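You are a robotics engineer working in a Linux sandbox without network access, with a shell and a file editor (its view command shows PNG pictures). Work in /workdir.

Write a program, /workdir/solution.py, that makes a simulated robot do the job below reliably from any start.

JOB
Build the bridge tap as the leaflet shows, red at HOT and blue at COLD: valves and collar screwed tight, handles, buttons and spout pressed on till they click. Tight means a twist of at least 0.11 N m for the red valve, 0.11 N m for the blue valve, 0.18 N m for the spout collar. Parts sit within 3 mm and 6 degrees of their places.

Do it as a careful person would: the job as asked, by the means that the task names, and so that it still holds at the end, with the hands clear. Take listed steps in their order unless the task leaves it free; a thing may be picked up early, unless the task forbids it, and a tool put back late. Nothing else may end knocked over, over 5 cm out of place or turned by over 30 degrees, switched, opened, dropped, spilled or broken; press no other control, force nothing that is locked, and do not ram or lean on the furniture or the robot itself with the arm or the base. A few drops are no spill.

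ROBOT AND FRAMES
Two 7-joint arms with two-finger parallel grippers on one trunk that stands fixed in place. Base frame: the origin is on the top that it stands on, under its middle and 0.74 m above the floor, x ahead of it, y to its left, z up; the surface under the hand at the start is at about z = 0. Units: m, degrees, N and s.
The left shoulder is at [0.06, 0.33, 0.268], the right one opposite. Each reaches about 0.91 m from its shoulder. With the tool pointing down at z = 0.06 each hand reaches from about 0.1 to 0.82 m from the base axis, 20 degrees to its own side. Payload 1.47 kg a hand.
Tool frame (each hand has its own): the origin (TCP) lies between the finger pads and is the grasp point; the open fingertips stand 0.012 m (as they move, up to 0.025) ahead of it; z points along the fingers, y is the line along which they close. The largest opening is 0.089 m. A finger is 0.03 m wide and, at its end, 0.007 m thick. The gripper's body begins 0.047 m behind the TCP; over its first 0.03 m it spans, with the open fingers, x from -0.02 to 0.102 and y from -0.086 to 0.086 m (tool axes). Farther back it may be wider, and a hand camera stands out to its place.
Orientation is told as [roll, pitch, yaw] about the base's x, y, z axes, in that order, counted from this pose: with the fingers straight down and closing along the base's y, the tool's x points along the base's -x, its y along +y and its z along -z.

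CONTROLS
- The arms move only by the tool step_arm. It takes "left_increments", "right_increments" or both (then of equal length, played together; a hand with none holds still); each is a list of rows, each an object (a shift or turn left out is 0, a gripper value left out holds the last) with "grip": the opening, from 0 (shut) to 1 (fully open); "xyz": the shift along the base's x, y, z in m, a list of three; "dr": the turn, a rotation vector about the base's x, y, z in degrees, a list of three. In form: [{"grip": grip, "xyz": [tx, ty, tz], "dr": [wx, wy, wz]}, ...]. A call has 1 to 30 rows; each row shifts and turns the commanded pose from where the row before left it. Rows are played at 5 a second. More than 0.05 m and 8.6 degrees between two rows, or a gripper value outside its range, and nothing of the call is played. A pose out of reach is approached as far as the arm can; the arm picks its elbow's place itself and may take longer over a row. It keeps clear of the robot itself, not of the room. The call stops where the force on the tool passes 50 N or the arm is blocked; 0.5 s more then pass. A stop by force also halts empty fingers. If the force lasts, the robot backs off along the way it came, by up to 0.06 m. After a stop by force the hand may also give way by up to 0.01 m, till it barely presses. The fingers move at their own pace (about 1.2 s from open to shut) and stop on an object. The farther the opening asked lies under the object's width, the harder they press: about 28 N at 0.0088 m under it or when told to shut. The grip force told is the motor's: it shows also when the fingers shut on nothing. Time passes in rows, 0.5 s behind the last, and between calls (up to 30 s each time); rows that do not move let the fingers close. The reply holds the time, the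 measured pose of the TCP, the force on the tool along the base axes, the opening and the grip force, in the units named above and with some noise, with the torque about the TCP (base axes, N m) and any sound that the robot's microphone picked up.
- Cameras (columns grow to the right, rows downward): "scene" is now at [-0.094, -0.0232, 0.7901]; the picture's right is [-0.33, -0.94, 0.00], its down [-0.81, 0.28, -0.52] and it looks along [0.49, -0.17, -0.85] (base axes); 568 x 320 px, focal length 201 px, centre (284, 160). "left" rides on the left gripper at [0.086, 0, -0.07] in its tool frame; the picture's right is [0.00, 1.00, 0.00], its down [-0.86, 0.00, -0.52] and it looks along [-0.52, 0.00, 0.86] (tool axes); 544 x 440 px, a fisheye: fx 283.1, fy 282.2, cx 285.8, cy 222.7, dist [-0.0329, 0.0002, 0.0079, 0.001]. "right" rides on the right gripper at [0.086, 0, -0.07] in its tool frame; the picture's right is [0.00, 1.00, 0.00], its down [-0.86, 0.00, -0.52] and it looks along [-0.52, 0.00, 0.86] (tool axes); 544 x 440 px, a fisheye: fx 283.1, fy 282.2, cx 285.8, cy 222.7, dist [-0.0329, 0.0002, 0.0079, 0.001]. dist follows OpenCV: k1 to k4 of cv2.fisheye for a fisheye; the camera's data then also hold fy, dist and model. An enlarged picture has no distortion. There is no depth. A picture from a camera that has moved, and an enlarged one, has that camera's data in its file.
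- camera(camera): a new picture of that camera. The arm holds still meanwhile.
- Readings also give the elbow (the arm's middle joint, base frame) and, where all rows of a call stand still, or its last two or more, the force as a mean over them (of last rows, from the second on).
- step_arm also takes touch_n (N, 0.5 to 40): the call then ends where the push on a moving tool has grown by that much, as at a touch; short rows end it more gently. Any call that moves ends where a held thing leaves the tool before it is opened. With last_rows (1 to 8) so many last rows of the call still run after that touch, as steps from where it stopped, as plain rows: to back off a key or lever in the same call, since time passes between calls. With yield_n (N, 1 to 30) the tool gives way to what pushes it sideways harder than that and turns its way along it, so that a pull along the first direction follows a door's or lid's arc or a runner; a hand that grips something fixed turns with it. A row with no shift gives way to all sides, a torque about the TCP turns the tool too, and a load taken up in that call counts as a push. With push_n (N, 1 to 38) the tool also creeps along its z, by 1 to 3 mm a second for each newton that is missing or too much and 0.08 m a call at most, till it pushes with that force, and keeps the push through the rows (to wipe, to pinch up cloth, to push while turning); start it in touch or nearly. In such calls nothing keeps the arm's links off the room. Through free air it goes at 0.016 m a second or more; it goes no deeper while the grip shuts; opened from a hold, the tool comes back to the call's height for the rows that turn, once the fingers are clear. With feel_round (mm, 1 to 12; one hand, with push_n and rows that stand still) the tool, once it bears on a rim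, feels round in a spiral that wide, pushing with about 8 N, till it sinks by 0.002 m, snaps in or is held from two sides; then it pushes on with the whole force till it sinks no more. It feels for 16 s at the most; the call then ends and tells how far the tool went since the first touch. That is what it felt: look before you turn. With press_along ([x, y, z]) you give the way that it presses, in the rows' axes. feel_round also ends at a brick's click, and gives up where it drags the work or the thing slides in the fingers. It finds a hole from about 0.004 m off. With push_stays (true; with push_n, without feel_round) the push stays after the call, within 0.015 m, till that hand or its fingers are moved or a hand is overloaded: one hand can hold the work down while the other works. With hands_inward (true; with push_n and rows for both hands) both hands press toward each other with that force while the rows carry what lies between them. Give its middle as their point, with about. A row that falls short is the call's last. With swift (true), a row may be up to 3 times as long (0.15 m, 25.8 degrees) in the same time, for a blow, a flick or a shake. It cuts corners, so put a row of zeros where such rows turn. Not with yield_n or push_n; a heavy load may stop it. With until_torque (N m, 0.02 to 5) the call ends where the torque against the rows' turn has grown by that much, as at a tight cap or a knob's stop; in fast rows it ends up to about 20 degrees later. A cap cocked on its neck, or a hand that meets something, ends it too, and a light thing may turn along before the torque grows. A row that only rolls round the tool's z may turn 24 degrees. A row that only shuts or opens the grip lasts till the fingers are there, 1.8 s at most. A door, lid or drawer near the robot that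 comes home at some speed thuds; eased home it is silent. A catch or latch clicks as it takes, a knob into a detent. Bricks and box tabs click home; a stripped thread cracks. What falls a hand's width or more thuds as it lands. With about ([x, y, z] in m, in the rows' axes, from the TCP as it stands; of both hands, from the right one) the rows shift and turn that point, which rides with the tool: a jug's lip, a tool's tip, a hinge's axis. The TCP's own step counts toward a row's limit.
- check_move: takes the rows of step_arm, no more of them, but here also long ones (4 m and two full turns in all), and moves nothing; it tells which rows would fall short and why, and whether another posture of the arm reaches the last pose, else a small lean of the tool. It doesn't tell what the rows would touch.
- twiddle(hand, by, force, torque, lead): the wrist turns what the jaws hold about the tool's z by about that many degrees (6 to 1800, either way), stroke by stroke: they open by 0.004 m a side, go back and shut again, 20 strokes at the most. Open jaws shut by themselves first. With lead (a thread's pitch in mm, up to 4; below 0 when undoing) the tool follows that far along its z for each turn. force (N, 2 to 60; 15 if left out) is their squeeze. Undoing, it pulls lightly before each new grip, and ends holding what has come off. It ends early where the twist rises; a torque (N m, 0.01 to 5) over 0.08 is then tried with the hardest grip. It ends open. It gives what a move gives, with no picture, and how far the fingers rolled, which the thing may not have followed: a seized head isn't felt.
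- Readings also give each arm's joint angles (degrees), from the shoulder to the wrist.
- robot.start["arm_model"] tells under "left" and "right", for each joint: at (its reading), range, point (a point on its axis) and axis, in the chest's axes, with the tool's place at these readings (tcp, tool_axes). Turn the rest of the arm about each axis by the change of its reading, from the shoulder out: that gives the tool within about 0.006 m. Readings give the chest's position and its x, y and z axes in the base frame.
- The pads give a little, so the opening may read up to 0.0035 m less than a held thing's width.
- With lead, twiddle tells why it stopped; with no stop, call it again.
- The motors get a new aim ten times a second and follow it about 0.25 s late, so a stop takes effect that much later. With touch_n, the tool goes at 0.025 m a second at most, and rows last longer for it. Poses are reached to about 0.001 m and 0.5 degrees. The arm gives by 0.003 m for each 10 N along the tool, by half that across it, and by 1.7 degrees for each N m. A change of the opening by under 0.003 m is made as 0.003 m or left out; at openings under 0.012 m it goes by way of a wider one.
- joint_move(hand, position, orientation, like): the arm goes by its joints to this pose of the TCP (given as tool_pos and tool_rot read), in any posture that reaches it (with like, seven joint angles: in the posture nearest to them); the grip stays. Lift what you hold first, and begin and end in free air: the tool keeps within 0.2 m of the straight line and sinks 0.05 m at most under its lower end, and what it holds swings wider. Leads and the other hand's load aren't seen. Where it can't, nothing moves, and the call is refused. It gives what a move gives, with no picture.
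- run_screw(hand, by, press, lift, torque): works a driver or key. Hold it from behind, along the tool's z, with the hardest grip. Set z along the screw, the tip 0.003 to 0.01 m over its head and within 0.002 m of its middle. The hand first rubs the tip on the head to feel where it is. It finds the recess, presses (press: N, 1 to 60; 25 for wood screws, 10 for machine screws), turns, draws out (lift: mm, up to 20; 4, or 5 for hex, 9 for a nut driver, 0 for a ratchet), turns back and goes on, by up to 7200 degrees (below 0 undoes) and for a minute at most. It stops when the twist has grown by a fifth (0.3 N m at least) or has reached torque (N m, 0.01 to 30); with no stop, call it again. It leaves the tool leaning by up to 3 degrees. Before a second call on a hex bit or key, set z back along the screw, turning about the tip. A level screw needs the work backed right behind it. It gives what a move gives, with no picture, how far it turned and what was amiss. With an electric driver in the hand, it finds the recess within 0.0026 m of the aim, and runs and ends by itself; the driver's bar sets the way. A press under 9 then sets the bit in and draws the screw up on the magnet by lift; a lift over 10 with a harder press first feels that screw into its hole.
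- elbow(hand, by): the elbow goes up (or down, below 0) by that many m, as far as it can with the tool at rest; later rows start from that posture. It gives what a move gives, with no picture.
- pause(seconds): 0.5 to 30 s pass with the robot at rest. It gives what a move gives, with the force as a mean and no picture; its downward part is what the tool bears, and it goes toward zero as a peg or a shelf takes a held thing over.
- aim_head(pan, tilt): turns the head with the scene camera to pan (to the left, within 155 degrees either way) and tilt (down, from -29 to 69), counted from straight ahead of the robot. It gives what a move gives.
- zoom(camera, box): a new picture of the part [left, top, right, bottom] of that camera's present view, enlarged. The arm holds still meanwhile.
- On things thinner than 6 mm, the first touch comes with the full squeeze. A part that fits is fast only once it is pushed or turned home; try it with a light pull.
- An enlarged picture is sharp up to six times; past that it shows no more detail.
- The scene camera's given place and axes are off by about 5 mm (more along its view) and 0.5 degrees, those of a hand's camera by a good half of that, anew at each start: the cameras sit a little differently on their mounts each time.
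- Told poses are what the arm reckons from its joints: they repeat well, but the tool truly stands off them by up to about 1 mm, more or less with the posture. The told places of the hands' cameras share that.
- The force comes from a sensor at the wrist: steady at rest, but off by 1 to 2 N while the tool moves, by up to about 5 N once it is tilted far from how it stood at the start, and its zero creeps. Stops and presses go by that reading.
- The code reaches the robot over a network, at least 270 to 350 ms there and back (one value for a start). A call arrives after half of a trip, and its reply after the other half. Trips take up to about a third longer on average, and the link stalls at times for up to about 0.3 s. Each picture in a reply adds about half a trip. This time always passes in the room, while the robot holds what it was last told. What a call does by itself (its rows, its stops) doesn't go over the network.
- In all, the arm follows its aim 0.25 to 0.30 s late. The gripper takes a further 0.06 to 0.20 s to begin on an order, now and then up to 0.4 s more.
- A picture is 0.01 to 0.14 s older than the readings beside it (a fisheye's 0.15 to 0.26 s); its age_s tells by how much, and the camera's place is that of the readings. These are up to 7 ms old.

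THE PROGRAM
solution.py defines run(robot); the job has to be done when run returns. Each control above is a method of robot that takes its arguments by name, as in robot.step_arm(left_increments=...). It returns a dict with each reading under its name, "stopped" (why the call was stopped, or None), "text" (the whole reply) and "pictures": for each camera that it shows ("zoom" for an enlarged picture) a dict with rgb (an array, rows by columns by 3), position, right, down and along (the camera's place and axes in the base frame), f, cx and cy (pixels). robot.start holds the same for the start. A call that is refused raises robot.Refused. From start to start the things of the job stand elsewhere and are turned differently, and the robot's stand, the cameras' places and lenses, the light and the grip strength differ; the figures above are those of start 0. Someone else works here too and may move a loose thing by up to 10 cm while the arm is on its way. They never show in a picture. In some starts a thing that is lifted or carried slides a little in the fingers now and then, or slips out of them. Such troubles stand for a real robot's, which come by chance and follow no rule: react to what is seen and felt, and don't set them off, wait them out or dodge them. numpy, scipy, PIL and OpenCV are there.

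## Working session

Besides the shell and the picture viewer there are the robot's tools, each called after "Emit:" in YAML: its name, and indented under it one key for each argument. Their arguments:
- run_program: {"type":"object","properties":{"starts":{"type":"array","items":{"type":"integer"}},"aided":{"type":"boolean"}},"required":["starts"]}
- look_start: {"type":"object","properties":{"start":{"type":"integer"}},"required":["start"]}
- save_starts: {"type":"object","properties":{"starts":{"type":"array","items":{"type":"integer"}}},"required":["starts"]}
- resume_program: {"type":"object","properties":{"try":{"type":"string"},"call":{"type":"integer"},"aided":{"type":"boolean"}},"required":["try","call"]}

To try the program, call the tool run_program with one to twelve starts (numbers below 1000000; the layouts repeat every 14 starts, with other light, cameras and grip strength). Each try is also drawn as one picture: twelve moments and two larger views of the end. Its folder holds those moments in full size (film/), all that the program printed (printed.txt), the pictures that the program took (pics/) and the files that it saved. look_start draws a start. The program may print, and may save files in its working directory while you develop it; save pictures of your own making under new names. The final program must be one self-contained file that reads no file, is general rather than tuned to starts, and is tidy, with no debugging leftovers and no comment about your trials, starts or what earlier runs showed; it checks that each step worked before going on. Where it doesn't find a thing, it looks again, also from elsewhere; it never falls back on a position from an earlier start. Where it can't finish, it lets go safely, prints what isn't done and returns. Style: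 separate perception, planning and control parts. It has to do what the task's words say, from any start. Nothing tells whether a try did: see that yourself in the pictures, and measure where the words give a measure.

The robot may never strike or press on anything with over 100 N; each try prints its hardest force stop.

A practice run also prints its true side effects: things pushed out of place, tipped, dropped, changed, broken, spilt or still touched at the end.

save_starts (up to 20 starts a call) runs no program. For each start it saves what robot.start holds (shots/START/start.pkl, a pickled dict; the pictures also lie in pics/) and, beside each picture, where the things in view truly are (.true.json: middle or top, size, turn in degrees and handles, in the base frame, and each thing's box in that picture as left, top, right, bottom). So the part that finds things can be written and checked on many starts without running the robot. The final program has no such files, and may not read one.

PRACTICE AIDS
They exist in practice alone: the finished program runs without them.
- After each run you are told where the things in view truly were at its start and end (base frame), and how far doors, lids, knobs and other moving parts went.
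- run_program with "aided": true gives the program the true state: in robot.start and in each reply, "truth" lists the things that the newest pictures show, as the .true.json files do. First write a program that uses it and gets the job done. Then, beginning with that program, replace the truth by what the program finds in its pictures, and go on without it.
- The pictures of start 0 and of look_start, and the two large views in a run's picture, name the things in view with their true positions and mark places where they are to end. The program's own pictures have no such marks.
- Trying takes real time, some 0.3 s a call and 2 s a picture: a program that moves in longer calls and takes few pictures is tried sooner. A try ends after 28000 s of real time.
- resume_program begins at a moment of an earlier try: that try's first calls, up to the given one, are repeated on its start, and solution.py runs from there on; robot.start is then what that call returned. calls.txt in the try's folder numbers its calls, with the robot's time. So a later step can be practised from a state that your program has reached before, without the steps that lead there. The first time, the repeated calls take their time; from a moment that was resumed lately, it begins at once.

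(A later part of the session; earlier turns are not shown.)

```bash
cd /workdir && cat src/j_job.py
```

```text
# ======================================================================
# THE JOB
# ======================================================================

ATTEMPTS = 9
PLAY, LEAST_PLAY = 0.012, 0.007
CLEAR = 0.035
# Where a part is aimed, one try after another: mm off its seat along the line of sight and across it.
AIMS = ((0, 0), (0, 0), (-1.4, 0), (1.4, 0), (0, 1.2), (0, -1.2))


def matched(kind, T, model):
    """The pose model, turned about its axis as near to T as the look of a thing of this kind allows."""
    off = heading((model[:3, :3].T @ T[:3, :3])[:, 0])
    return model @ turned(UP, off - wrap(off, kind.period) if kind.period > 60 else off)


class Porter:
    """Picks parts up, carries them and puts them down on the table."""

    def __init__(self, crew):
        self.crew, self.world, self.hands = crew, crew.world, crew.hands
        self.feet, self.sweeps = np.vstack([np.zeros(3), self.world.feet]), 0

    def obstacles(self, girth, without=None):
        """What stands on the table, with the robot's feet as posts of some radius."""
        things = [thing for thing in self.world.things if thing is not without]
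        return Obstacles(blocks_of(things) + [(pose(foot), (0, 0, 0.3), girth) for foot in self.feet])

    def spots(self, avoid):
        return free_spots(self.world.table, self.obstacles(0.13), self.world.tap.place[:3, 3], self.feet, avoid)

    def transfers(self, thing, holds, goal_sets, rise, fine):
        """The ways in which the hands can take a thing to the first set of goals that is within their reach."""
        for goals in goal_sets:
            found = []
            for hand, hold in itertools.product(self.hands, holds):
                gap = hold.width + (LEAST_PLAY if fine else PLAY)
                spaces = self.crew.space(hand, gap), self.crew.space(hand, gap, None, finger_cover(hold.least), thing)
                found.append((hand, plan_transfer(*spaces, hand.joints, thing, hold, goals, rise, fine)))
            if any(transfer.hold for _, transfer in found):
                return found
        return []

    def found_again(self, hand, thing):
        """A thing as the hand above it sees it, or None; as it was seen last, if the tap hides it from there."""
        view = hand.look(thing.middle, max(0.07, thing.kind.shape.radius))
        if share_seen(view, thing, self.world.built) < 0.5 * share_seen(view, thing, []):
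            return thing
        found = [] if self.world.upset(thing) else [seen for seen in self.world.update(view) if seen.kind is thing.kind]
        if thing in self.world.loose:
            seen = self.world.reconsider([view], thing)
        else:
            seen = min(found, key=lambda seen: apart(seen.middle, thing.middle), default=None)
        if seen is None or apart(seen.middle, thing.middle) > (0.05 if seen.trust > 1 else 0.012):
            self.crew.wonder_about(thing.middle)
            return None
        return seen

    def as_planned(self, hand, seen, thing, transfer):
        """Whether a thing that is seen anew can still be taken as was planned."""
        if np.linalg.norm(seen.middle - thing.middle) > 0.012 or angle(seen.place[:3, 2], thing.place[:3, 2]) > 15:
            return False
        seen.place = matched(seen.kind, thing.place, seen.place)
        return self.crew.space(hand, transfer.gap).hand_clearance((seen.place @ transfer.grasp)[None])[0] > -0.0012

    def pick(self, hand, thing, transfer):
        """Takes a thing up."""
        tool, hold = thing.place @ transfer.grasp, transfer.hold
        hand.glide(backed(tool, thing.kind.standoff))
        hand.creep(tool, 0.003)
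        hand.grip(0)
        if not hold.fits(hand.gap):
            hand.grip(transfer.gap)
            self.world.fallen.add(thing.kind)
            raise Trouble(f"the {thing.kind.name} did not come between the fingers as it should")
        self.world.forget(thing)
        place = inverse(hand.tool) @ thing.place
        place[1, 3] = inverse(transfer.grasp)[1, 3]
        hand.load = Thing(thing.kind, place)
        way, out = thing.place[:3, 2] if thing.place[2, 2] > 0.8 else UP, way_out(thing, self.world.tap)
        if out.any():
            hand.creep(shifted(hand.target, out))
        hand.glide(shifted(hand.target, way * HOVER), 0.012)
        self.look_at_load(hand)

    def look_at_load(self, hand, view=None):
        """Finds how a part sits in the fingers now; true if it was made out."""
        held = hand.held
        view = view or hand.look(apply(held.place, UP * 0.02) if held.kind is SPOUT else held.middle, 0.045)
        tool = view.screens[0][1]
        thing, share = in_fingers(view, Thing(held.kind, tool @ hand.load.place), tool)
        if share > 0.5:
            hand.load = Thing(held.kind, inverse(tool) @ thing.place)
        return share > 0.5

    def carry(self, hand, goals, rise, gap, graces=(0, 0.002, 0.004)):
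        """Takes a held part to above one of the goals, or to above one that is higher by a grace; gives it."""
        space = self.crew.space(hand, gap, load=finger_cover(hand.gap))
        for grace in graces:
            lifted = pose(UP * grace) @ goals
            goal, posture, _ = plan_placing(space, hand.joints, hand.load.kind, inverse(hand.load.place), lifted, rise)
            if goal is not None:
                self.crew.send(hand, posture)
                return goal
        raise NoWay(f"the {hand.load.kind.name} cannot be set down as it is held")

    def put_down(self, hand, goals, gap, graces=(0, 0.002, 0.004)):
        """Sets a held part on the table; the way there is planned anew if it has swung in the fingers."""
        for _ in range(3):
            goal, axis = self.carry(hand, goals, HOVER, gap, graces), hand.load.place[:3, 2]
            known = self.look_at_load(hand)
            if angle(axis, hand.load.place[:3, 2]) < 10:
                break
        tool = goal @ inverse(hand.load.place)
        hand.glide(raised(tool, 0.02), 0.02 if known else 0.005, touch_n=3)
        hand.glide(raised(tool, -0.006 - apply(goal, hand.load.kind.shape.cloud)[:, 2].min()), 0.003, touch_n=2.5)
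        thing = hand.let_go(gap)
        self.world.loose.append(Thing(thing.kind, thing.place, 1.0))
        if thing.place[2, 2] < 0.95 or not known:
            self.world.fallen.add(thing.kind)

    def dislodge(self, thing):
        """Moves a thing that cannot be gripped clear of its neighbours, with the shut fingertips."""
        shifts = clearing_shifts(thing, self.obstacles(0.07, thing), self.world.table)
        for shift, chains in ways_to_shift(thing, shifts, self.sweeps):
            with contextlib.suppress(NoWay):
                hand, chain = self.crew.visit(chains, 0, thing)
                self.sweeps += 1
                seen = self.found_again(hand, thing)
                if seen and apart(seen.middle, thing.middle) < 0.012:
                    self.world.fallen.add(thing.kind)
                    hand.sweep(*(shifted(T, seen.middle - thing.middle) for T in chain[:3]), shift)
                    seen.place = shifted(seen.place, shift)
                return
        raise NoWay(f"the {thing.kind.name} cannot be reached")

    def recover(self):
        """Gets the hands free and clear of things, and sets down what they still hold."""
        for hand in self.hands:
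            for attempt in range(4):
                with contextlib.suppress(Trouble):
                    self.free(hand, attempt < 3)
                    break

    def cramped(self, hand):
        return self.crew.space(hand, 0).hand_clearance(hand.tool[None])[0] < 0.015

    def free(self, hand, may_carry):
        """Empties a hand and backs it off. A load that is caught, or may not be carried, is left right below it."""
        load, hand.load = hand.load, None
        hand.play([{}] * 5)
        if load and not hand.empty:
            hand.load = load
            caught = self.cramped(hand) and hand.glide(raised(hand.tool, HOVER), 0.005, touch_n=15)
            if may_carry and not caught:
                return self.unload(hand)
            hand.relieve()
            hand.glide(raised(hand.tool, -hand.tool[2, 3]), 0.005, touch_n=3)
            hand.load = None
        if load:
            self.world.fallen.add(load.kind)
            self.crew.wonder_about(hand.tool[:3, 3])
        if hand.reading("grasp_force") > 5 and not hand.empty:
            hand.grip(hand.gap + LEAST_PLAY)
        for _ in range(3):
            if self.cramped(hand):
                hand.glide(backed(hand.tool, 0.04), 0.005, touch_n=15)

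    def unload(self, hand):
        """Puts a held part down: in a pose that it can keep, or else as it hangs when the tool points down."""
        self.look_at_load(hand)
        kind, spots, gap = hand.load.kind, self.spots(np.zeros(3)), hand.gap + PLAY
        for goals in put_downs(kind, spots):
            with contextlib.suppress(NoWay):
                return self.put_down(hand, goals, gap)
        hanging = poses_at(kind.shape, spots, [TOOL_DOWN @ hand.load.place[:3, :3]])
        self.put_down(hand, hanging, gap, (0, 0.004, 0.01, 0.02))


class Step:
    """One step of the leaflet: a part is fetched, set on its seat and made fast.

    handled tells whether the part has been in a hand, screwed how far it was turned, and setbacks
    what has come of each way to fetch it, so that another is taken the next time.
    """

    def __init__(self, porter, seat):
        self.porter, self.crew, self.world = porter, porter.crew, porter.world
        self.seat, self.kind, self.clicks = seat, seat.kind, porter.crew.link.clicks
        self.handled, self.tight, self.screwed, self.vain_presses, self.resets = False, False, 0.0, 0, 0
        self.setbacks = collections.Counter()

    @property
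    def mounted(self):
        return self.world.mounted.get(self.seat)

    @property
    def fast(self):
        return self.tight or self.seat.clicks and self.crew.link.clicks > self.clicks

    def do(self):
        """Does the step, and tries again where something goes wrong."""
        for attempt in range(ATTEMPTS):
            try:
                if self.handled:
                    self.review()
                if not self.mounted:
                    self.bring(attempt)
                if self.seat.pitch and not self.fast:
                    self.screw()
                if self.seat.clicks and not self.fast:
                    self.press()
                return
            except Trouble as trouble:
                last = trouble
                print(f"Setback with the {self.seat.name}: {trouble}.")
                self.porter.recover()
        raise last

    # ---- Fetching ----

    def bring(self, attempt):
        """Fetches the part and sets it on its seat; if it cannot go there at once, it is first moved elsewhere."""
        porter, seen = self.porter, None
        for _ in range(8):
            thing, seen = seen or self.crew.locate(self.kind, attempt), None
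            self.world.unsure = []
            hand, transfer, direct = self.choose(thing)
            if hand is None:
                porter.dislodge(thing)
                continue
            self.setbacks[hand, direct] += 0.7
            self.crew.send(hand, transfer.posture, transfer.gap)
            seen = porter.found_again(hand, thing)
            if seen and porter.as_planned(hand, seen, thing, transfer):
                porter.pick(hand, seen, transfer)
                self.handled = True
                if direct:
                    return self.insert(hand, transfer)
                porter.put_down(hand, transfer.goals, transfer.gap)
                self.setbacks.update({(either, False): 2 for either in porter.hands})
                seen = None
        raise Trouble(f"the {self.kind.name} could not be picked up")

    def to_seat(self, thing, fine):
        """The ways to take a thing to the seat."""
        seat = self.seat
        goals = alike(self.kind, self.world.seat_pose(seat, seat.carried - OVERSHOOT))
        return self.porter.transfers(thing, self.kind.holds[:1], [goals], seat.mouth + CLEAR - seat.carried, fine)

    def to_table(self, thing, fine):
        """The ways to take a thing to a free spot; the spout is laid so that it can go on from there, if it can be."""
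        kind, spots = self.kind, self.porter.spots(thing.middle)
        goal_sets = list(put_downs(kind, spots, 0.007 if fine and kind.falls else 0.0005))
        if kind is SPOUT:
            handy = (T for T in goal_sets[0] if T[2, 1] * thing.place[2, 1] > -0.5
                     and any(transfer.cost < 6 for _, transfer in self.to_seat(Thing(kind, T), False)))
            goal_sets.insert(0, np.array(list(itertools.islice(handy, 12))))
        return self.porter.transfers(thing, kind.holds, goal_sets, HOVER, fine)

    def to_open(self, thing):
        """The ways to pinch a small thing as it lies, and to take it to a free spot."""
        goals = poses_at(self.kind.shape, self.porter.spots(thing.middle), [thing.place[:3, :3]], 0.005)
        return self.porter.transfers(thing, [] if self.kind.bed else [pinch_on(thing)], [goals], HOVER, True)

    def choose(self, thing, directs=(True, False)):
        """The hand and the transfer for a thing, and whether it goes to its seat or to a free spot; or Nones."""
        best, least, detour = (None, None, None), np.inf, 5 if self.kind is SPOUT else 2.2
        for fine, direct in itertools.product((False, True), directs):
            extra = {hand: 1.5 * fine + detour * (not direct) + self.setbacks[hand, direct] for hand in self.crew.hands}
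            if least < min(extra.values()) + 1.3:
                continue
            for hand, transfer in (self.to_seat if direct else self.to_table)(thing, fine):
                cost = transfer.cost + extra[hand] + 10 * bool(transfer.hold and transfer.goals[0, 2, 2] < -0.9)
                if cost < least:
                    best, least = (hand, transfer, direct), cost
        if best[0] is None and False in directs:
            options = [(hand, transfer, False) for hand, transfer in self.to_open(thing) if transfer.hold]
            return min(options, key=lambda option: option[1].cost + self.setbacks[option[0], False], default=best)
        return best

    # ---- Setting in ----

    def aim(self, hand, offset):
        """Lines the held part up just above its seat, or an offset from there; gives how much higher the seat seems."""
        seat, world = self.seat, self.world
        for _ in range(4):
            mouth = world.seat_pose(seat, seat.mouth)[:3, 3]
            view = hand.look((hand.held.place[:3, 3] + mouth) / 2 + UP * 0.006, 0.055)
            if not self.porter.look_at_load(hand, view) and not self.porter.look_at_load(hand):
                raise Trouble(f"the {self.kind.name} was not made out in the fingers")
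            rise, share = world.align(view, seat, [hand.held.screen])
            if share <= 0.4:
                rise, share = world.align(hand.look(mouth, 0.11), seat, [hand.held.screen])
            if share <= 0.4:
                raise Trouble("the tap was not made out")
            goal = matched(self.kind, hand.held.place, world.seat_pose(seat, seat.mouth + rise + 0.012))
            goal = shifted(goal, spin(UP, heading(mouth - view.eye)) @ np.r_[offset, 0] * MM)
            step = difference(goal, hand.held.place)
            hand.glide(goal @ inverse(hand.load.place), 0.01)
            if np.linalg.norm(step[:3]) < 0.003 and np.linalg.norm(step[3:]) < np.radians(3):
                break
        return rise

    def set_in(self, hand, hold, rise):
        """Lowers the held part, and presses it home if it clicks and is held firmly; true if it went in.

        A part that is not held firmly must not bear on anything on the way, as it would tip in the fingers and jam.
        """
        seat, zero = self.seat, hand.force
        if not hand.lower(hand.held.place[2, 3] - rise - seat.carried, 0.0045 if hold.firm and seat.clicks else 0.002):
            return False
        if hold.firm:
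            return not seat.clicks or hand.press(zero)
        return (hand.force - zero)[2] < 5 or hand.held.place[2, 3] - rise < seat.carried + 0.0005

    def insert(self, hand, transfer):
        """Takes the held part to its seat and leaves it there.

        A part that is not held firmly also counts as in if its seat guides it to one place from different starts.
        """
        seat, tries = self.seat, []
        self.porter.carry(hand, transfer.goals, seat.mouth + CLEAR - seat.carried, transfer.gap)
        hand.creep(raised(hand.target, -0.012))
        for offset in AIMS:
            rise = self.aim(hand, offset)
            start = hand.target[:3, 3]
            if self.set_in(hand, transfer.hold, rise):
                break
            end = hand.tool[:3, 3]
            if any(apart(start, a) > 0.001 and np.linalg.norm(end - b) < 0.0006 for a, b in tries):
                break
            tries += [] if transfer.hold.firm else [(start, end)]
            hand.relieve()
            hand.glide(raised(hand.target, start[2] - hand.target[2, 3]), 0.005)
        else:
            raise Trouble(f"the {seat.name} did not go in")
        if seat.carried > seat.rest + 0.002:
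            hand.glide(raised(hand.target, seat.rest - seat.carried), 0.002, touch_n=2.5)
        self.world.unsure = [hand.held]
        hand.let_go(transfer.gap)
        self.check(hand)

    # ---- Checking ----

    def see(self, hand):
        """The part on the seat as a hand sees it from where it is, or None.

        If it sits right, it counts as mounted from then on.
        """
        world, seat, kind = self.world, self.seat, self.kind
        height = seat.home if self.fast else max(seat.home, seat.rest - self.screwed / 360 * seat.pitch)
        meant = Thing(kind, world.seat_pose(seat, height))
        world.mounted.pop(seat, None)
        view = hand.look(meant.middle, 0.11) if kind is SPOUT else hand.look(apply(meant.place, UP * 0.015), 0.06)
        rise, _ = world.align(view, seat, [meant.screen])
        thing = world.on_seat(view, seat, rise) or (meant if self.fast else None)
        world.unsure, leeway = [thing or meant], 0.009 if kind is SPOUT else 0.003
        if thing and seat.home - leeway < thing.place[2, 3] < height + leeway and angle(thing.place[:3, 2], UP) < 6:
            self.accept(pose(meant.place[:3, 3], axes_from(UP, thing.place[:3, 0])))
        return thing

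    def accept(self, place):
        """Counts the part as mounted at a pose, unless it is the spout and does not point as on the leaflet."""
        swivel = wrap(heading(place[:3, 0]) - heading(self.world.seat_pose(self.seat, 0)[:3, 0]))
        if self.kind is not SPOUT or abs(swivel) < 5.5:
            self.world.mounted[self.seat], self.world.unsure = Thing(self.kind, place), []

    def check(self, hand):
        """Makes sure that the part sits right."""
        thing = self.see(hand)
        if not self.mounted:
            raise Trouble(f"the {self.seat.name} " + ("does not sit right" if thing else "is not on its seat"))

    def hover(self, place, point, gap):
        """Takes a hand to above a point of a thing, upright if it can; gives it and the pose that touches the point."""
        first = self.crew.rng.uniform(0, 60)
        for leans in ([0], [-25, 25], [-45, 45]):
            turns = np.arange(0, 360, 90) if any(leans) else first + np.arange(0, 360, 60)
            tools = [touching(apply(place, point), axes) for axes in leant(place, leans, turns)]
            with contextlib.suppress(NoWay):
                hand, chain = self.crew.visit([[raised(T, HOVER), raised(T, 0.003)] for T in tools], gap)
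                return hand, raised(chain[0], -HOVER)
        raise NoWay(f"neither hand can get above the {self.seat.name}")

    def review(self):
        """After trouble: looks at the seat anew, and lifts a part that is askew there and sets it in again."""
        place = self.world.seat_pose(self.seat, self.seat.mouth)
        thing = self.see(self.hover(place, UP * (self.kind.height + 0.005), 0.05)[0])
        if thing is None:
            self.handled, self.screwed = False, 0.0
            self.world.fallen.add(self.kind)
            if self.kind is SPOUT:
                self.world.unsure = []
            return
        if not self.mounted and (self.fast or self.screwed > 180):
            self.accept(thing.place)
        if not self.mounted or self.vain_presses >= 2:
            self.reset(thing)

    def reset(self, thing):
        """Lifts a part that is askew on its seat and sets it in again.

        If the fingers cannot right it, or if that was tried in vain, it is put on the table to be fetched anew.
        """
        directs = (True, False) if self.kind.holds[0].firm and self.resets % 2 == 0 else (False,)
        thing.trust, self.vain_presses, self.resets, self.world.unsure = 1.0, 0, self.resets + 1, []
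        self.world.mounted.pop(self.seat, None)
        self.world.loose.append(thing)
        self.world.fallen.add(self.kind)
        try:
            hand, transfer, direct = self.choose(thing, directs)
            if hand is None:
                raise NoWay(f"the {self.seat.name} is askew and cannot be gripped")
            self.crew.send(hand, transfer.posture, transfer.gap)
            self.porter.pick(hand, thing, transfer)
        except Trouble:
            self.world.forget(thing)
            self.world.unsure = [thing]
            raise
        self.clicks = self.crew.link.clicks
        if direct:
            self.insert(hand, transfer)
        else:
            self.porter.put_down(hand, transfer.goals, transfer.gap)

    # ---- Making fast ----

    def grips(self):
        """The tool poses from which the part on its seat can be turned."""
        height, step = (0.0225, 60) if self.kind.period else (0.01, 20)
        return np.array([from_above(self.mounted.place @ turned(UP, turn), height, self.kind.holds[0].least)
                         for turn in range(0, 360, step)])

    def screw(self):
        """Screws the part tight, stroke by stroke."""
        crew, gap = self.crew, self.kind.holds[0].width + 0.009
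        plans = [(hand, *plan_strokes(crew.space(hand, gap), hand.joints, self.grips(), self.kind.standoff))
                 for hand in crew.hands]
        hand, _, posture, stroke = min(plans, key=lambda plan: plan[1])
        if posture is None:
            raise NoWay(f"the {self.seat.name} cannot be reached for turning")
        crew.send(hand, posture, gap)
        self.check(hand)
        grip = max(self.grips(), key=lambda T: T[:3, 0] @ hand.tool[:3, 0])
        if not self.kind.period:
            grip = pose(grip[:3, 3], axes_from(-UP, hand.tool[:3, 0]))
        hand.glide(raised(grip, 0.035))
        hand.creep(grip)
        while not self.tight:
            went = self.stroke(hand, stroke)
            hand.grip(gap)
            if not self.tight:
                hand.turn(-went, 0, 24)
        hand.glide(raised(hand.target, self.kind.standoff), 0.01)
        self.check(hand)

    def stroke(self, hand, stroke):
        """Grips the part and turns it through a stroke or till it is tight: briskly at first, by feel near the end."""
        seat, zero, went, before = self.seat, hand.reading("moment")[2], 0.0, self.screwed
        thread = (seat.rest - seat.home) / seat.pitch * 360
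        if before > thread + 400:
            self.screwed = 0.0
            raise Trouble(f"the {seat.name} does not get tight")
        hand.grip(0)
        if not self.kind.holds[0].fits(hand.gap):
            raise Trouble(f"the {seat.name} was not gripped as it should be")
        twist, easy = 0.0, 4
        while went < stroke - 2.5 and not self.tight:
            free = min(stroke, thread - 60 - before) - went
            if free > 15 and easy >= 4:
                went, easy = went + hand.turn(free, seat.pitch, 20, until_torque=0.1), 0
            else:
                step = 5 if twist < 0.05 else 3 if twist < seat.tight else 1.2
                went += hand.turn(min(stroke - went, step), seat.pitch, 20)
                twist = hand.reading("moment")[2] - zero
                easy = easy + 1 if twist < 0.05 else 0
            self.screwed, self.tight = before + went, twist > 2.4 * seat.tight
        return went

    def press(self):
        """Presses the part home with the shut fingertips."""
        summit = np.array([SUMMIT[0] if self.kind is SPOUT else 0, 0, self.kind.height])
        hand, tool = self.hover(self.mounted.place, summit, 0)
        self.check(hand)
        tool, zero = touching(apply(self.mounted.place, summit), tool[:3, :3]), hand.force
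        hand.glide(raised(tool, 0.015))
        hand.glide(raised(tool, -0.008), 0.003, touch_n=4)
        hand.press(zero)
        hand.glide(raised(tool, HOVER))
        self.check(hand)
        if not self.fast:
            self.vain_presses += 1
            raise Trouble(f"the {self.seat.name} did not click")


def run(robot):
    todo, crew = list(SEATS), None
    try:
        crew = Crew(robot)
        crew.survey()
        while todo:
            Step(Porter(crew), todo[0]).do()
            todo.pop(0)
        print("The tap is built.")
    except Trouble as trouble:
        print(f"Stopped because {trouble}. Not done: {', '.join(seat.name for seat in todo)}.")
    for hand in crew.hands if crew else ():
        with contextlib.suppress(Trouble):
            crew.park(hand)
```

```bash
cd /workdir && cat src/g_grasp.py
```

```text
HOVER = 0.05
OVERSHOOT = 0.0015


def shows_spigot(grasps):
    """At which grasps of the spout the hand's camera sees the spigot."""
    spigot = UP * 0.012
    local = np.einsum("ni,nij->nj", spigot - grasps[:, :3, 3], grasps[:, :3, :3])
    ahead = unit(local - MOUNT[:3, 3]) @ MOUNT[:3, 2] > np.cos(np.radians(38))
    return (ahead & ~blocked(MOUNT[:3, 3], local, hand_cover(BY_PIPE.width))
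            & ~blocked(spigot, apply(grasps, MOUNT[None, :3, 3])[:, 0], cover_of(SPOUT.shape, np.eye(4))))


def off_bulges(hold, grasps):
    """At which grasps the pads keep off whatever stands out beyond their opening."""
    x, y, z = np.moveaxis((hold.shape.skin[0] - grasps[:, None, :3, 3]) @ grasps[:, :3, :3], 2, 0)
    beyond, behind = np.abs(y) - hold.width / 2, fingertip(hold.width) - z
    return ~((np.abs(x) < 0.016) & (beyond > 0.0004) & (beyond < 0.012) & (behind > -0.0005) & (behind < 0.04)).any(1)


@functools.lru_cache(maxsize=None)
def grasps_of(hold, fine):
    """Tool poses in a part's frame, their costs, and for each the number of its direction."""
    tip, line, found = fingertip(hold.width), hold.line, []
    anchors = line[12::12] if hold is BY_PIPE else line.mean(0, keepdims=True)
    depths = (2.5, 4, 6, 8.5, 12, 16) if fine else (4, 6, 8.5, 12, 16, 22)
    across, tilts = range(-15, 16, 3) if fine else (0, -6, 6, -11, 11), range(-165, 181, 15)
    if hold is BY_BALLS:
        depths, across, tilts = (6.5, 8.5), (0,), (0, -10, 10, 170, 180, 190)
    offsets = np.array([(x * MM, 0, depth * MM - tip) for depth in depths for x in across])
    frames = hold.frames or about_axis(*range(0, 360, 6 if fine else 20))
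    for way, (frame, tilt) in enumerate(itertools.product(frames, tilts)):
        axes = frame @ TOOL_DOWN @ spin((0, 1, 0), tilt)
        places = (anchors[:, None] + offsets @ axes.T).reshape(-1, 3)
        x, y, z = np.moveaxis((line - places[:, None]) @ axes, 2, 0)
        on = (np.abs(x) < 0.0135) & (np.abs(y) < hold.width / 2 + 0.001) & (z < tip - 0.002) & (z > tip - 0.036)
        count = np.maximum(on.sum(1), 1)
        edge = np.maximum((z * on).sum(1) / count - tip + 0.008, 0) + 0.3 * np.abs((x * on).sum(1)) / count
        depth = np.tile(offsets[:, 2] + tip, len(anchors))
        costs = 1 - np.minimum(count, 24) / min(len(line), 24) + 60 * edge + 2 * depth
        poses = np.tile(pose(axes=axes), (len(places), 1, 1))
        poses[:, :3, 3] = places
        if hold is BY_PIPE:
            costs += 6 * ~shows_spigot(poses)
        good = on.sum(1) >= hold.cover
        if hold.shape:
            good[good] = off_bulges(hold, poses[good])
        found.append((poses[good], costs[good], np.full(good.sum(), way)))
    return [np.concatenate(column) for column in zip(*found)]


def pinch_on(thing):
    """A hold for a thing that lies where none of its own can be used: the pads close on it from any side."""
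    spread = apply(thing.place, thing.kind.shape.cloud) - thing.middle
    girth = 2 * np.linalg.norm(spread[:, :2], axis=1).max()
    line = apply(inverse(thing.place), thing.middle + np.outer((0, 0.3, 0.6), UP) * spread[:, 2].max())
    frames = tuple(thing.place[:3, :3].T @ axes @ spin((0, 1, 0), lean)
                   for axes in about_axis(*range(0, 360, 10)) for lean in (0, 7.5))
    return Hold(0.013, girth, line, 1, frames)


def backed(tool, distance):
    """A pose on the way by which the open hand comes to a grasp and withdraws from it."""
    return shifted(tool, distance * unit(UP - tool[:3, 2]))


def pickable(thing, hold, fine):
    """The grasps of a thing that come from above, with their costs and directions."""
    grasps, costs, ways = grasps_of(hold, fine)
    tools = thing.place @ grasps
    slopes = np.abs(tools[:, 2, :3])
    lowest = tools[:, 2, 3] - slopes @ (0.012, hold.width / 2 + 0.008, fingertip(hold.width))
    steepest = 0.75 if fine and thing.place[2, 2] < 0.7 else 0.3
    good = (tools[:, 2, 2] < -0.45) & (slopes[:, 1] < steepest) & (lowest > 0)
    return grasps[good], (costs + 2.5 * (1 + tools[:, 2, 2]) + 4 * slopes[:, 1])[good], ways[good]


def tightness(space, tools, standoff):
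    """The cost of how near the gripper comes to things at these grasps and on its way to them and away."""
    costs, ways = np.zeros(len(tools)), unit(UP - tools[:, :3, 2])
    for shifts in [ways * distance for distance in np.linspace(0, standoff, round(standoff / 0.02) + 1)] + [UP * 0.025]:
        free, moved = np.isfinite(costs), tools.copy()
        moved[:, :3, 3] += shifts
        if free.any():
            room = space.hand_clearance(moved[free])
            costs[free] = np.maximum(costs[free], np.where(room > 0, 300 * np.maximum(0.004 - room, 0), np.inf))
    return costs


def pick_chain(tool, kind):
    return [backed(tool, kind.standoff), tool, raised(tool, HOVER)]


def place_chain(tool, kind, rise):
    return [raised(tool, rise), raised(tool, rise / 2), tool, backed(tool, kind.standoff)]


@dataclass
class Transfer:
    """A way to take a thing and put it elsewhere: the grasp, the posture to begin from, the opening and the goals."""
    cost: float = np.inf
    hold: Hold = None
    grasp: np.ndarray = None
    posture: np.ndarray = None
    gap: float = 0.0
    goals: np.ndarray = None


def lean_costs(goals, grasps):
    """For each goal and grasp, the cost of holding the tool other than pointing down; it may not point up."""
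    slope = goals[:, 2, :3] @ grasps[:, :3, 2].T
    return np.where(slope < 0.1, 1 + slope, np.inf)


def plan_placing(space, now, kind, grasp, goals, rise):
    """Of the goals for a held part, the best one, the posture above it and the cost."""
    leans = lean_costs(goals, grasp[None])[:, 0]
    goals = goals[leans < leans.min() + 0.02]
    goals = goals[space.hand_clearance(goals @ grasp) > 0] if len(goals) else goals
    for batch in (goals[k::1 + len(goals) // 10] for k in range(min(len(goals), 1 + len(goals) // 10))):
        postures, costs = space.postures([place_chain(T @ grasp, kind, rise) for T in batch], now)
        if np.isfinite(costs).any():
            return batch[costs.argmin()], postures[costs.argmin()], costs.min()
    return None, None, np.inf


def has_room(space, goals, grasp):
    """Whether the hand with this grasp is free at one of the goals that suit the grasp best."""
    best = lean_costs(goals, grasp[None])[:, 0].argsort()[:24]
    return space.hand_clearance(goals[best] @ grasp).max() > 0


def plan_transfer(space, laden, now, thing, hold, goals, rise, fine):
    """A good way for an arm to take a thing to one of some poses; laden is its free space once it has the thing."""
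    best, tried = Transfer(), 0
    grasps, costs, ways = pickable(thing, hold, fine)
    if len(grasps) == 0 or len(goals) == 0:
        return best
    tilts = np.unique(goals[:, 2, :3].round(4), axis=0, return_index=True)[1]
    costs = costs + lean_costs(goals[tilts], grasps).min(0)
    costs[~space.within_reach(thing.place @ grasps)] = np.inf
    lowest = {way: costs[ways == way].min() for way in np.unique(ways[np.isfinite(costs)])}
    queue = sorted(lowest, key=lowest.get)
    for batch in (queue[k:k + 18] for k in range(0, len(queue), 18)):
        if lowest[batch[0]] + 1 > best.cost or tried >= 12:
            break
        index = np.flatnonzero(np.isin(ways, batch))
        costs[index] += tightness(space, thing.place @ grasps[index], thing.kind.standoff)
        index = index[np.argsort(costs[index])][:np.isfinite(costs[index]).sum()]
        leaders = index[np.unique(ways[index], return_index=True)[1]]
        postures, efforts = space.postures([pick_chain(thing.place @ grasps[i], thing.kind) for i in leaders], now)
        for k in np.argsort(costs[leaders] + efforts)[:np.isfinite(efforts).sum()]:
            if costs[leaders[k]] + efforts[k] + 0.6 > best.cost or tried >= (3 if best.hold else 12):
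                break
            i = next((i for i in index[ways[index] == ways[leaders[k]]] if has_room(laden, goals, grasps[i])), None)
            if i is not None:
                tried += 1
                total = costs[i] + efforts[k] + plan_placing(laden, postures[k], thing.kind, grasps[i], goals, rise)[2]
                if total < best.cost:
                    best = Transfer(total, hold, grasps[i], postures[k], space.gap, goals)
    return best


def alike(kind, T):
    """The poses in which a part does as well as in this one."""
    return np.array([T @ turned(UP, turn) for turn in range(0, 360, kind.period if kind.period > 60 else 20)])


def free_spots(table, obstacles, near, feet, avoid, count=5):
    """Places on the table with room around them: close to a point, far from the robot's feet, not at one to avoid."""
    cells = table.cells(0.02)
    cells = cells[(table.inside(cells) > 0.1) & (np.linalg.norm((cells - avoid)[:, :2], axis=1) > 0.03)]
    room = obstacles.clearance(np.c_[cells + UP * 0.02, np.zeros(len(cells))], 0.09)
    cramped = np.maximum(0.28 - cdist(cells[:, :2], feet[:, :2]), 0).sum(1)
    costs, spots = np.linalg.norm(cells - near, axis=1) + 4 * (0.09 - room) + 2 * cramped, []
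    costs[room < 0.045] = np.inf
    while len(spots) < count and np.isfinite(costs).any():
        spots.append(cells[costs.argmin()])
        costs[np.linalg.norm(cells - spots[-1], axis=1) < 0.1] = np.inf
    return spots


def poses_at(shape, spots, turns, height=0.0005):
    """Poses in which a shape is just over the table at these spots, turned in these ways and about the vertical."""
    axes = [spin(UP, yaw) @ R for R in turns for yaw in range(0, 360, 45)]
    return np.array([settled(shape, pose(spot - R @ shape.middle, R), height) for spot in spots for R in axes])


def put_downs(kind, spots, height=0.0005):
    """Sets of poses in which a part may be let go on the table at these spots, the most useful first.

    A part that is let go on an edge tips over from there, onto its foot or its side.
    """
    def tilted(tilt):
        return [(tilt, roll) for roll in range(30 * (kind.period == 60), 360 if tilt % 180 else 1, kind.period or 20)]

    tilts = (0, 30, 60, 75, 180) if kind is HANDLE else (0, 30, 90, 105, 180) if kind.falls else (90,)
    for option in [kind.falls] if kind is SPOUT else map(tilted, tilts):
        yield poses_at(kind.shape, spots, [spin((0, 1, 0), tilt) @ spin(UP, roll) for tilt, roll in option], height)


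def clearing_shifts(thing, obstacles, table):
    """The shifts that would give a thing more room, the best first. On the tap's base, the room above it counts."""
    points = apply(thing.place, thing.kind.shape.skin[0][::3])
    points = points + UP * 0.04 * (points[:, 2].min() > 0.015)
    shifts = np.array([length * level(way) for length in (0.035, 0.024, 0.013) for way in range(0, 360, 15)])
    spheres = np.pad(points + np.linspace(0, shifts, 8)[:, :, None], ((0, 0), (0, 0), (0, 0), (0, 1)))
    room = np.array([[obstacles.clearance(moved, 0.3) for moved in stage] for stage in spheres])
    gains = room.min(2).mean(0) + 0.3 * np.minimum(table.inside(thing.middle + shifts), 0.15)
    return [shifts[k] for k in np.argsort(-gains) if (room[-1, k] - room[0, k]).mean() > 0.002]


def on_top(points, shift, lean):
    """Tool poses in which shut fingertips that lean so far rest on top of a thing with these points."""
    upper = points[points[:, 2] > points[:, 2].max() - 0.001]
    top = np.r_[np.median(upper[:, :2], axis=0), upper[:, 2].max() + 0.001]
    ways, turns = (range(0, 360, 30), range(0, 360, 90)) if lean else ([0], range(0, 360, 30))
    return [touching(top + off * shift, axes)
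            for off in (0, 0.12) for way in ways for axes in leant(turned(UP, way), [lean], turns)]


def from_behind(points, way):
    """Tool poses in which the shut fingertips are about to push a thing with these points along a way."""
    foot, tools = np.r_[points[:, :2].mean(0), points[:, 2].min() + 0.004], []
    for off in (-30, 0, 30):
        for axes in leant(turned(UP, heading(way) + off), (-30, -45, -60, -75), (0, 90, 180, 270)):
            tips = apply(touching(foot, axes), fingers_shape(0.0).cloud)
            lead = (tips[tips[:, 2] < points[:, 2].max() + 0.004] @ way).max() - (points @ way).min()
            tools.append(touching(foot - lead * way, axes))
    return tools


def ways_to_shift(thing, shifts, tries):
    """Shifts of a thing, each with chains of tool poses that make it. Each try begins with another manner."""
    points = apply(thing.place, thing.kind.shape.skin[0])
    manners = collections.deque([((shift, on_top(points, shift, 0), UP * 0.01) for shift in shifts[:6]),
                                 ((shift, from_behind(points, unit(shift)), -0.005 * unit(shift)) for shift in shifts),
                                 ((shift, on_top(points, shift, 40), UP * 0.01) for shift in shifts[:6])])
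    manners.rotate(-tries)
    for shift, tools, back in itertools.chain(*manners):
        yield shift, [[shifted(T, back - 0.04 * T[:3, 2]), shifted(T, back), T, shifted(T, shift)] for T in tools]


def way_out(thing, tap):
    """The shift that brings a thing on the tap's base out from under the bridge; zero if it is not there."""
    points = apply(inverse(tap.place) @ thing.place, thing.kind.shape.skin[0])
    side, half = np.sign(points[:, 0].mean()), np.array([0.022, PILLAR_SPACING + 0.022, 0.025])
    under = points[(np.abs(points - UP * 0.053) < half).all(1)]
    return (half[0] - (side * under[:, 0]).min()) * side * tap.place[:3, 0] + UP * 0.003 if len(under) else np.zeros(3)


def from_above(T, height, gap):
    """The tool pointing down the axis of a thing at T, with its fingertips at a height above the foot."""
    return T @ pose(UP * (height + fingertip(gap)), TOOL_DOWN)


def leant(place, leans, turns):
    """Axes of a tool over a thing at a pose: turned about its own z, and leant about the thing's y."""
    return [place[:3, :3] @ spin((0, 1, 0), lean) @ spin(UP, turn) @ TOOL_DOWN for lean in leans for turn in turns]


def touching(point, axes):
    """The pose of a tool with these axes whose shut fingertips touch a point from above."""
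    tips = fingers_shape(0.0).cloud @ axes.T
    return pose(point - tips[tips[:, 2] < tips[:, 2].min() + 0.0002].mean(0), axes)


def plan_strokes(space, now, grips, standoff):
    """For turning a part by the last joint from one of these grips: the cost, the first posture and the stroke."""
    postures, costs = space.postures([[raised(T, standoff), T] for T in grips], now, steady=True)
    for stroke in (240, 120, 60):
        for i in np.argsort(costs)[:np.isfinite(costs).sum()]:
            low = space.arm.solve(grips[i], postures[[i]])[0][0]
            sweep = np.outer(np.linspace(-stroke / 2, stroke / 2, stroke // 10 + 1), np.eye(7)[6]) * space.arm.roll
            passed = np.vstack([low + sweep, postures[[i]] + sweep[0]])
            if abs(low[6]) + stroke / 2 < 152 and space.clearance(passed).min() > 0:
                return costs[i] + 240 / stroke, postures[i] + sweep[0], stroke
    return np.inf, None, 0
```

```bash
cd /workdir && ls runs | tail -30 && sed -n 70,105p runs/073_start150/calls.txt | cut -c1-260; cat exp/peek.py
```

```text
067_start3
067_start5
068_start5
069_start5
070_start0
070_start1
070_start2
070_start3
070_start5
071_start0
071_start1
071_start3
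071_start5
072_start2
072_start5
073_start149
073_start150
073_start151
073_start152
073_start153
073_start154
073_start155
073_start156
073_start157
073_start158
074_start150
075_start150
076_start150
077_start150
078_start150
70 127.7 s zoom
71 129.4 s step_arm
72 133.1 s step_arm
73 134.7 s step_arm
74 136.6 s step_arm
75 136.8 s zoom
76 139.0 s joint_move
77 140.3 s joint_move
78 142.1 s joint_move
79 144.4 s joint_move
80 146.1 s joint_move
81 147.7 s joint_move
82 148.7 s step_arm
83 150.9 s step_arm
84 151.2 s zoom
85 152.8 s step_arm
86 153.1 s zoom
87 154.8 s step_arm
88 157.0 s step_arm
89 158.7 s step_arm
90 160.5 s step_arm
91 161.7 s step_arm
92 163.4 s step_arm
93 165.2 s step_arm
94 166.6 s step_arm
95 166.9 s zoom
96 169.2 s step_arm
97 171.0 s step_arm
98 172.5 s joint_move
99 174.1 s joint_move
100 175.6 s joint_move
101 176.7 s step_arm
102 178.3 s step_arm
103 178.6 s zoom
104 180.8 s step_arm
105 182.7 s joint_move
def run(robot):
    s = robot.start
    print({k: s[k] for k in s if k.startswith('right_') and 'joint' not in k and 'elbow' not in k}, s.get('stopped'), s.get('heard'))
    for cam in ('right', 'scene'):
        r = robot.camera(camera=cam)
        print(cam, [t for t in r['truth'] if t['name'] == 'red valve'])
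```

```bash
cd /workdir && cat src/b_parts.py
```

```text
def fingertip(gap):
    """How far the fingertips stand ahead of the TCP at an opening."""
    return float(np.sqrt(0.055 ** 2 - (gap / 2 - 0.009) ** 2) - 0.0302)


@functools.lru_cache(maxsize=64)
def fingers_shape(gap):
    """The ends of both fingers at an opening, in the tool frame."""
    half, tip, flat = gap / 2 / MM, fingertip(gap) / MM, turned((1, 0, 0), 90)
    layers = ((rectangle(-14.73, 14.73, tip - 38.5, tip - 1.15, 2.8), 0, 2),
              (rectangle(-16.1, 16.1, tip - 40, tip, 3.9), 2, 6.9),
              (rectangle(-8, 8, tip - 38, tip - 11.5), 6.9, 13.9))
    return Shape([Prism(face, side * (half + inner), side * (half + outer), flat, "dark")
                  for side in (-1, 1) for face, inner, outer in layers], 0.001)


def valve_shape(colour):
    return Shape([Lathe([(7.6, 0), (8.9, 1.4), (8.9, 20)], colour=colour),
                  Lathe([(13.88, 20), (13.88, 30.3)], sides=6, colour="brass"),
                  Lathe([(9.4, 30.3), (9.4, 42)], colour=colour),
                  Lathe([(4, 42), (4, 65), (3, 66)], sides=24, colour="brass")])


def handle_shape():
    ball = [(5.65 * np.cos(a), 24.2 + 5.65 * np.sin(a)) for a in np.radians([-35, -10, 10, 30, 50, 70, 89])]
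    arms = [Lathe([(3.6, 9), (3.6, 20)] + ball, sides=24,
                  place=turned(UP, 90 * k) @ pose((0, 0, 0.012), spin((0, 1, 0), 90))) for k in range(4)]
    sockets = [(6.3, 0), (4.5, 1.8), (4.5, 11), (0, 11), (0, 16), (6.3, 16), (6.3, 20.75), (7.6, 22)]
    return Shape([Lathe([(10, 0), (10, 22)], sockets)] + arms)


def button_shape(colour):
    return Shape([Lathe([(4.7, 0), (5.7, 1.3), (5.7, 5.6)], colour="brass"),
                  Lathe([(9.2, 5.6), (9.2, 13.6), (7.95, 15.5)], colour=colour)])


def shroud_shape():
    return Shape([Lathe([(19.6, 0), (19.6, 3), (18.5, 5.5), (18.5, 20.8), (16.9, 26), (14, 29.5), (9, 31)],
                        [(14.6, 0), (14.6, 19), (13, 22.5), (4.7, 27.5), (4.7, 31)])])


def bush_shape():
    return Shape([Lathe([(12.6, 0), (12.6, 15.5), (14.7, 15.5), (14.7, 25)], [(9.3, 0), (9.3, 23.8), (10.5, 25)],
                        colour="white")])


def collar_shape():
    bore = [(16.5, 0), (16.5, 19.5), (9.55, 19.5), (9.55, 23.6), (11.2, 25.3)]
    return Shape([Lathe([(20.9, 0), (20.9, 25.3)], bore)])


def tube(points, radius):
    """A bent pipe along points given in mm."""
    points = np.array(points, float)
    return [Lathe([(radius, 0), (radius, np.linalg.norm(b - a))], sides=24, smooth=True,
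                  place=pose(a * MM, axes_from(b - a, (0, 1, 0)))) for a, b in zip(points, points[1:])]


def spout_shape():
    bow = [(50 - 50 * np.cos(a), 0, 105.5 + 50 * np.sin(a)) for a in np.radians(np.arange(0, 181, 15))]
    return Shape([Lathe([(6.8, 0), (8.7, 2.6), (8.7, 30)], colour="brass"), Lathe([(13.4, 30), (13.4, 34), (11, 46)])]
                 + tube([(0, 0, 46)] + bow + [(100, 0, 92.5)], 10.95)
                 + [Lathe([(11.8, 78.5), (11.8, 92.5)], place=pose((0.1, 0, 0)))], 0.002)


def tap_shape():
    pieces = [Prism(rectangle(-50, 50, -145, 145), 0, 29.5),
              Lathe([(10.5, 76), (19, 84), (19, 117.4)], [(0, 76), (0, 100), (13, 100), (13, 117.4)]),
              Lathe([(16, 117.4), (16, 129.6)], [(13, 117.4), (13, 128.7), (14.4, 129.6)], colour="brass")]
    for side in (-1, 1):
        foot = pose((0, side * 0.09, 0))
        pieces += [Lathe([(26, 29.5), (26, 31.5), (12.8, 40.5), (12.8, 76)], place=foot),
                   Lathe([(12.8, 76), (20, 84), (20, 115)],
                         [(0, 76), (0, 92), (9.55, 92), (9.55, 113.25), (11.15, 115)], place=foot),
                   Prism(rectangle(-48, -30, -21, 21), 29.4, 29.6, foot, "paper"),
                   Lathe([(10, 18), (10, 72)], sides=24, place=pose((0, 0, 0.094), spin((1, 0, 0), 90 * side)))]
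    return Shape(pieces, 0.002)


def leaflet_shape():
    front = pose((-0.0965, 0, 0), spin((0, 1, 0), 29.7))
    return Shape([Prism(rectangle(0, 2, -210, 210), 0, 304, front, "paper"),
                  Prism(rectangle(-95, 97, -210, 210), 0, 2, colour="paper")], 0.005)


def mast_shape():
    """The robot's own camera mast, in the base frame."""
    lean = pose((-0.005, 0, 0.115), spin((0, 1, 0), -9.8))
    return Shape([Lathe([(54, 0), (54, 70)], colour="dark"), Lathe([(33, 70), (33, 95)], colour="dark"),
                  Prism(rectangle(-118, 71, -33, 33), 93, 119, colour="dark"),
                  Lathe([(23, 0), (23, 600)], place=lean, colour="dark"),
                  Lathe([(80, 590), (80, 740)], place=lean, colour="dark")], 0.02)


def stretch(*corners):
    """Points 1 mm apart along a line through corners given as (x, z) in mm."""
    corners = np.array([(x, 0, z) for x, z in corners], float)
    return np.vstack([np.linspace(a, b, round(np.linalg.norm(b - a)), endpoint=False)
                      for a, b in zip(corners, corners[1:])] + [corners[-1]]) * MM


@dataclass(frozen=True, eq=False)
class Hold:
    """Where the fingers may take a part.

    The pads close on a line and must cover so many of its points; their opening is then between
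    least and width. They close along the y of one of the frames, or square to the part's axis if there are none.
    A firm hold lets the part be pressed home in the fingers. Where a shape is given, the pads keep off
    all of it that stands out beyond their opening.
    """
    least: float
    width: float
    line: np.ndarray
    cover: int
    frames: tuple = ()
    firm: bool = True
    shape: Shape = None

    def fits(self, gap):
        """Whether fingers that have shut to this opening hold the part as they should."""
        return self.least - 0.004 < gap < self.width + 0.0025


def about_axis(*turns):
    return tuple(spin(UP, turn) for turn in turns)


@dataclass(eq=False)
class Kind:
    """A sort of thing.

    period is the turn about its axis after which it looks the same (0 if it is round), rests are
    the pairs of tilt (about y) and roll (about its axis) in which it is set out, falls those in which
    it may lie after a fall, and leans those in which it may then be propped against something.
    bed is the block that it may stand in; a block's hole is where the foot of such a part is.
    """
    name: str
    shape: Shape
    period: float
    holds: tuple = ()
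    rests: tuple = ((0, 0),)
    falls: tuple = ()
    leans: tuple = ((25, 0), (45, 0), (65, 0), (115, 0), (135, 0), (155, 0))
    count: int = 1
    bed: object = None
    hole: tuple = None

    @property
    def height(self):
        return self.shape.cloud[:, 2].max()

    @property
    def standoff(self):
        """How far the hand withdraws from a grasp before it is clear of the thing."""
        return float(np.clip(self.height, 0.05, 0.11))


@dataclass(eq=False)
class Thing:
    """A thing at a pose; trust tells how well it was seen there, and is above 1 if beyond doubt."""
    kind: Kind
    place: np.ndarray
    trust: float = 0.0

    @property
    def screen(self):
        return self.kind.shape, self.place

    @property
    def middle(self):
        return apply(self.place, self.kind.shape.middle)


@dataclass(eq=False)
class Seat:
    """Where a part goes on the tap: side is 1 at HOT, -1 at COLD and 0 between them.

    The heights are those of the part's foot when it is just clear of its seat, when the fingers take
    it no lower, when it rests loosely and when it is home. A screwed part has a pitch and the twist
    that makes it tight.
    """
    kind: Kind
    side: int
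    mouth: float
    carried: float
    rest: float
    home: float
    clicks: bool = False
    pitch: float = 0.0
    tight: float = 0.0

    @property
    def name(self):
        return self.kind.name + ("", " at HOT", " at COLD")[self.side]


MAST = mast_shape()
TAP = Kind("tap", tap_shape(), 180)
LEAFLET = Kind("leaflet", leaflet_shape(), 360)
VALVE_BLOCK = Kind("valve block", Shape([Prism(rectangle(-55, 55, -25, 25), 0, 20)], 0.003), 180,
                   hole=(0.028, 0, 0.008))
SPOUT_BLOCK = Kind("spout block", Shape([Prism(rectangle(-60, 60, -35, 35), 0, 40)], 0.003), 180,
                   hole=(0.031, 0, 0.01))
BY_HEXAGON = Hold(0.024, 0.0278, stretch((0, 20.5), (0, 29.5)), 6, about_axis(*range(0, 360, 15)))
BY_THREAD = Hold(0.0178, 0.0178, stretch((0, 2), (0, 19)), 6)
BY_ENDS = Hold(0.064, 0.067, np.outer((0, 0.066), UP), 2,
               tuple(spin(UP, 30 + turn) @ spin((1, 0, 0), 90 + skew + flip)
                     for turn in (0, 60, 120) for skew in (0, -7, 7, -14, 14, -21, 21) for flip in (0, 180)))
BY_HEAD = Hold(0.019, 0.019, stretch((0, 8), (0, 14)), 4, firm=False)
BY_FLANGE = Hold(0.03, 0.03, stretch((0, 16), (0, 25)), 6)
BY_SLEEVE = Hold(0.0252, 0.0252, stretch((0, 1), (0, 9)), 6, shape=bush_shape())
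BY_BALLS = Hold(0.044, 0.0455, stretch((0, 11), (0, 13)), 3, about_axis(45, 135, 225, 315))
BY_TIPS = Hold(0.0597, 0.0597, stretch((0, 11), (0, 13)), 3, about_axis(0, 90, 180, 270))
BY_PIPE = Hold(0.022, 0.022, stretch((0, 45), (0, 110), (3.8, 129), (14.6, 145.4), (31, 156)), 20,
               about_axis(0, 90, 180, 270), shape=spout_shape())
RED_VALVE, BLUE_VALVE = (Kind(f"{colour} valve", valve_shape(colour), 60, (BY_HEXAGON, BY_ENDS, BY_THREAD),
                              rests=((0, 0), (90, 30)), leans=((30, 30), (47, 30), (64, 30), (116, 30), (135, 30)),
                              bed=VALVE_BLOCK) for colour in ("red", "blue"))
RED_BUTTON, BLUE_BUTTON = (Kind(f"{colour} index button", button_shape(colour), 0, (BY_HEAD,),
                                falls=((48, 0), (90, 0), (180, 0))) for colour in ("red", "blue"))
SHROUD = Kind("valve shroud", shroud_shape(), 0, (Hold(0.037, 0.0375, stretch((0, 7), (0, 21)), 9),),
              falls=((93, 0), (180, 0)), count=2)
HANDLE = Kind("cross handle", handle_shape(), 90, (BY_BALLS, BY_TIPS), falls=((180, 0),),
              leans=tuple(itertools.product((28, 50, 130, 152), (0, 45))), count=2)
BUSH = Kind("nylon bush", bush_shape(), 0, (BY_FLANGE, BY_SLEEVE), falls=((81, 0), (180, 0)))
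COLLAR = Kind("spout collar", collar_shape(), 0, (Hold(0.0412, 0.0418, stretch((0, 1), (0, 25)), 12),),
              falls=((90, 0), (180, 0)))
SPOUT = Kind("swan neck spout", spout_shape(), 360, (BY_PIPE,), falls=((90, 90), (90, -90)), leans=(),
             bed=SPOUT_BLOCK)
BLOCKS = (SPOUT_BLOCK, VALVE_BLOCK)
PARTS = (SPOUT, RED_VALVE, BLUE_VALVE, HANDLE, COLLAR, SHROUD, BUSH, RED_BUTTON, BLUE_BUTTON)
PILLAR_SPACING = 0.09
SUMMIT = np.array([0.05, 0, 0.1555])
LABEL = np.array([-0.039, PILLAR_SPACING, 0.03])

# The steps of the leaflet, in its order.
SEATS = (Seat(RED_VALVE, 1, 0.115, 0.108, 0.101, 0.095, pitch=0.002, tight=0.11),
         Seat(BLUE_VALVE, -1, 0.115, 0.108, 0.101, 0.095, pitch=0.002, tight=0.11),
         Seat(SHROUD, 1, 0.161, 0.116, 0.115, 0.115),
         Seat(SHROUD, -1, 0.161, 0.116, 0.115, 0.115),
         Seat(HANDLE, 1, 0.161, 0.151, 0.151, 0.1498, clicks=True),
         Seat(HANDLE, -1, 0.161, 0.151, 0.151, 0.1498, clicks=True),
         Seat(RED_BUTTON, 1, 0.172, 0.1685, 0.1682, 0.167, clicks=True),
         Seat(BLUE_BUTTON, -1, 0.172, 0.1685, 0.1682, 0.167, clicks=True),
         Seat(BUSH, 0, 0.1296, 0.119, 0.114, 0.114),
         Seat(COLLAR, 0, 0.139, 0.1245, 0.1245, 0.12, pitch=0.0015, tight=0.18),
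         Seat(SPOUT, 0, 0.1453, 0.1165, 0.1165, 0.1155, clicks=True))
```

```bash
cd /workdir && ls runs/073_start150; cat runs/073_start150/printed.txt | head -40; sed -n 1,200p runs/073_start150/moves.txt | sed -n 82,100p | cut -c1-420
```

```text
calls.txt
film
film.png
pics
printed.txt
solution.py
Setback with the red valve at HOT: the red valve at HOT is not on its seat.
Setback with the red valve at HOT: the red valve cannot be reached.
Setback with the red valve at HOT: the red valve cannot be reached.
Setback with the red valve at HOT: the red valve cannot be reached.
Setback with the red valve at HOT: the red valve cannot be reached.
Setback with the red valve at HOT: the red valve cannot be reached.
Setback with the red valve at HOT: the red valve cannot be reached.
Setback with the red valve at HOT: the red valve cannot be reached.
Setback with the red valve at HOT: the red valve cannot be reached.
Stopped because the red valve cannot be reached. Not done: red valve at HOT, blue valve at COLD, valve shroud at HOT, valve shroud at COLD, cross handle at HOT, cross handle at COLD, red index button at HOT, blue index button at COLD, nylon bush, spout collar, swan neck spout.sed: can't read runs/073_start150/moves.txt: No such file or directory
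```

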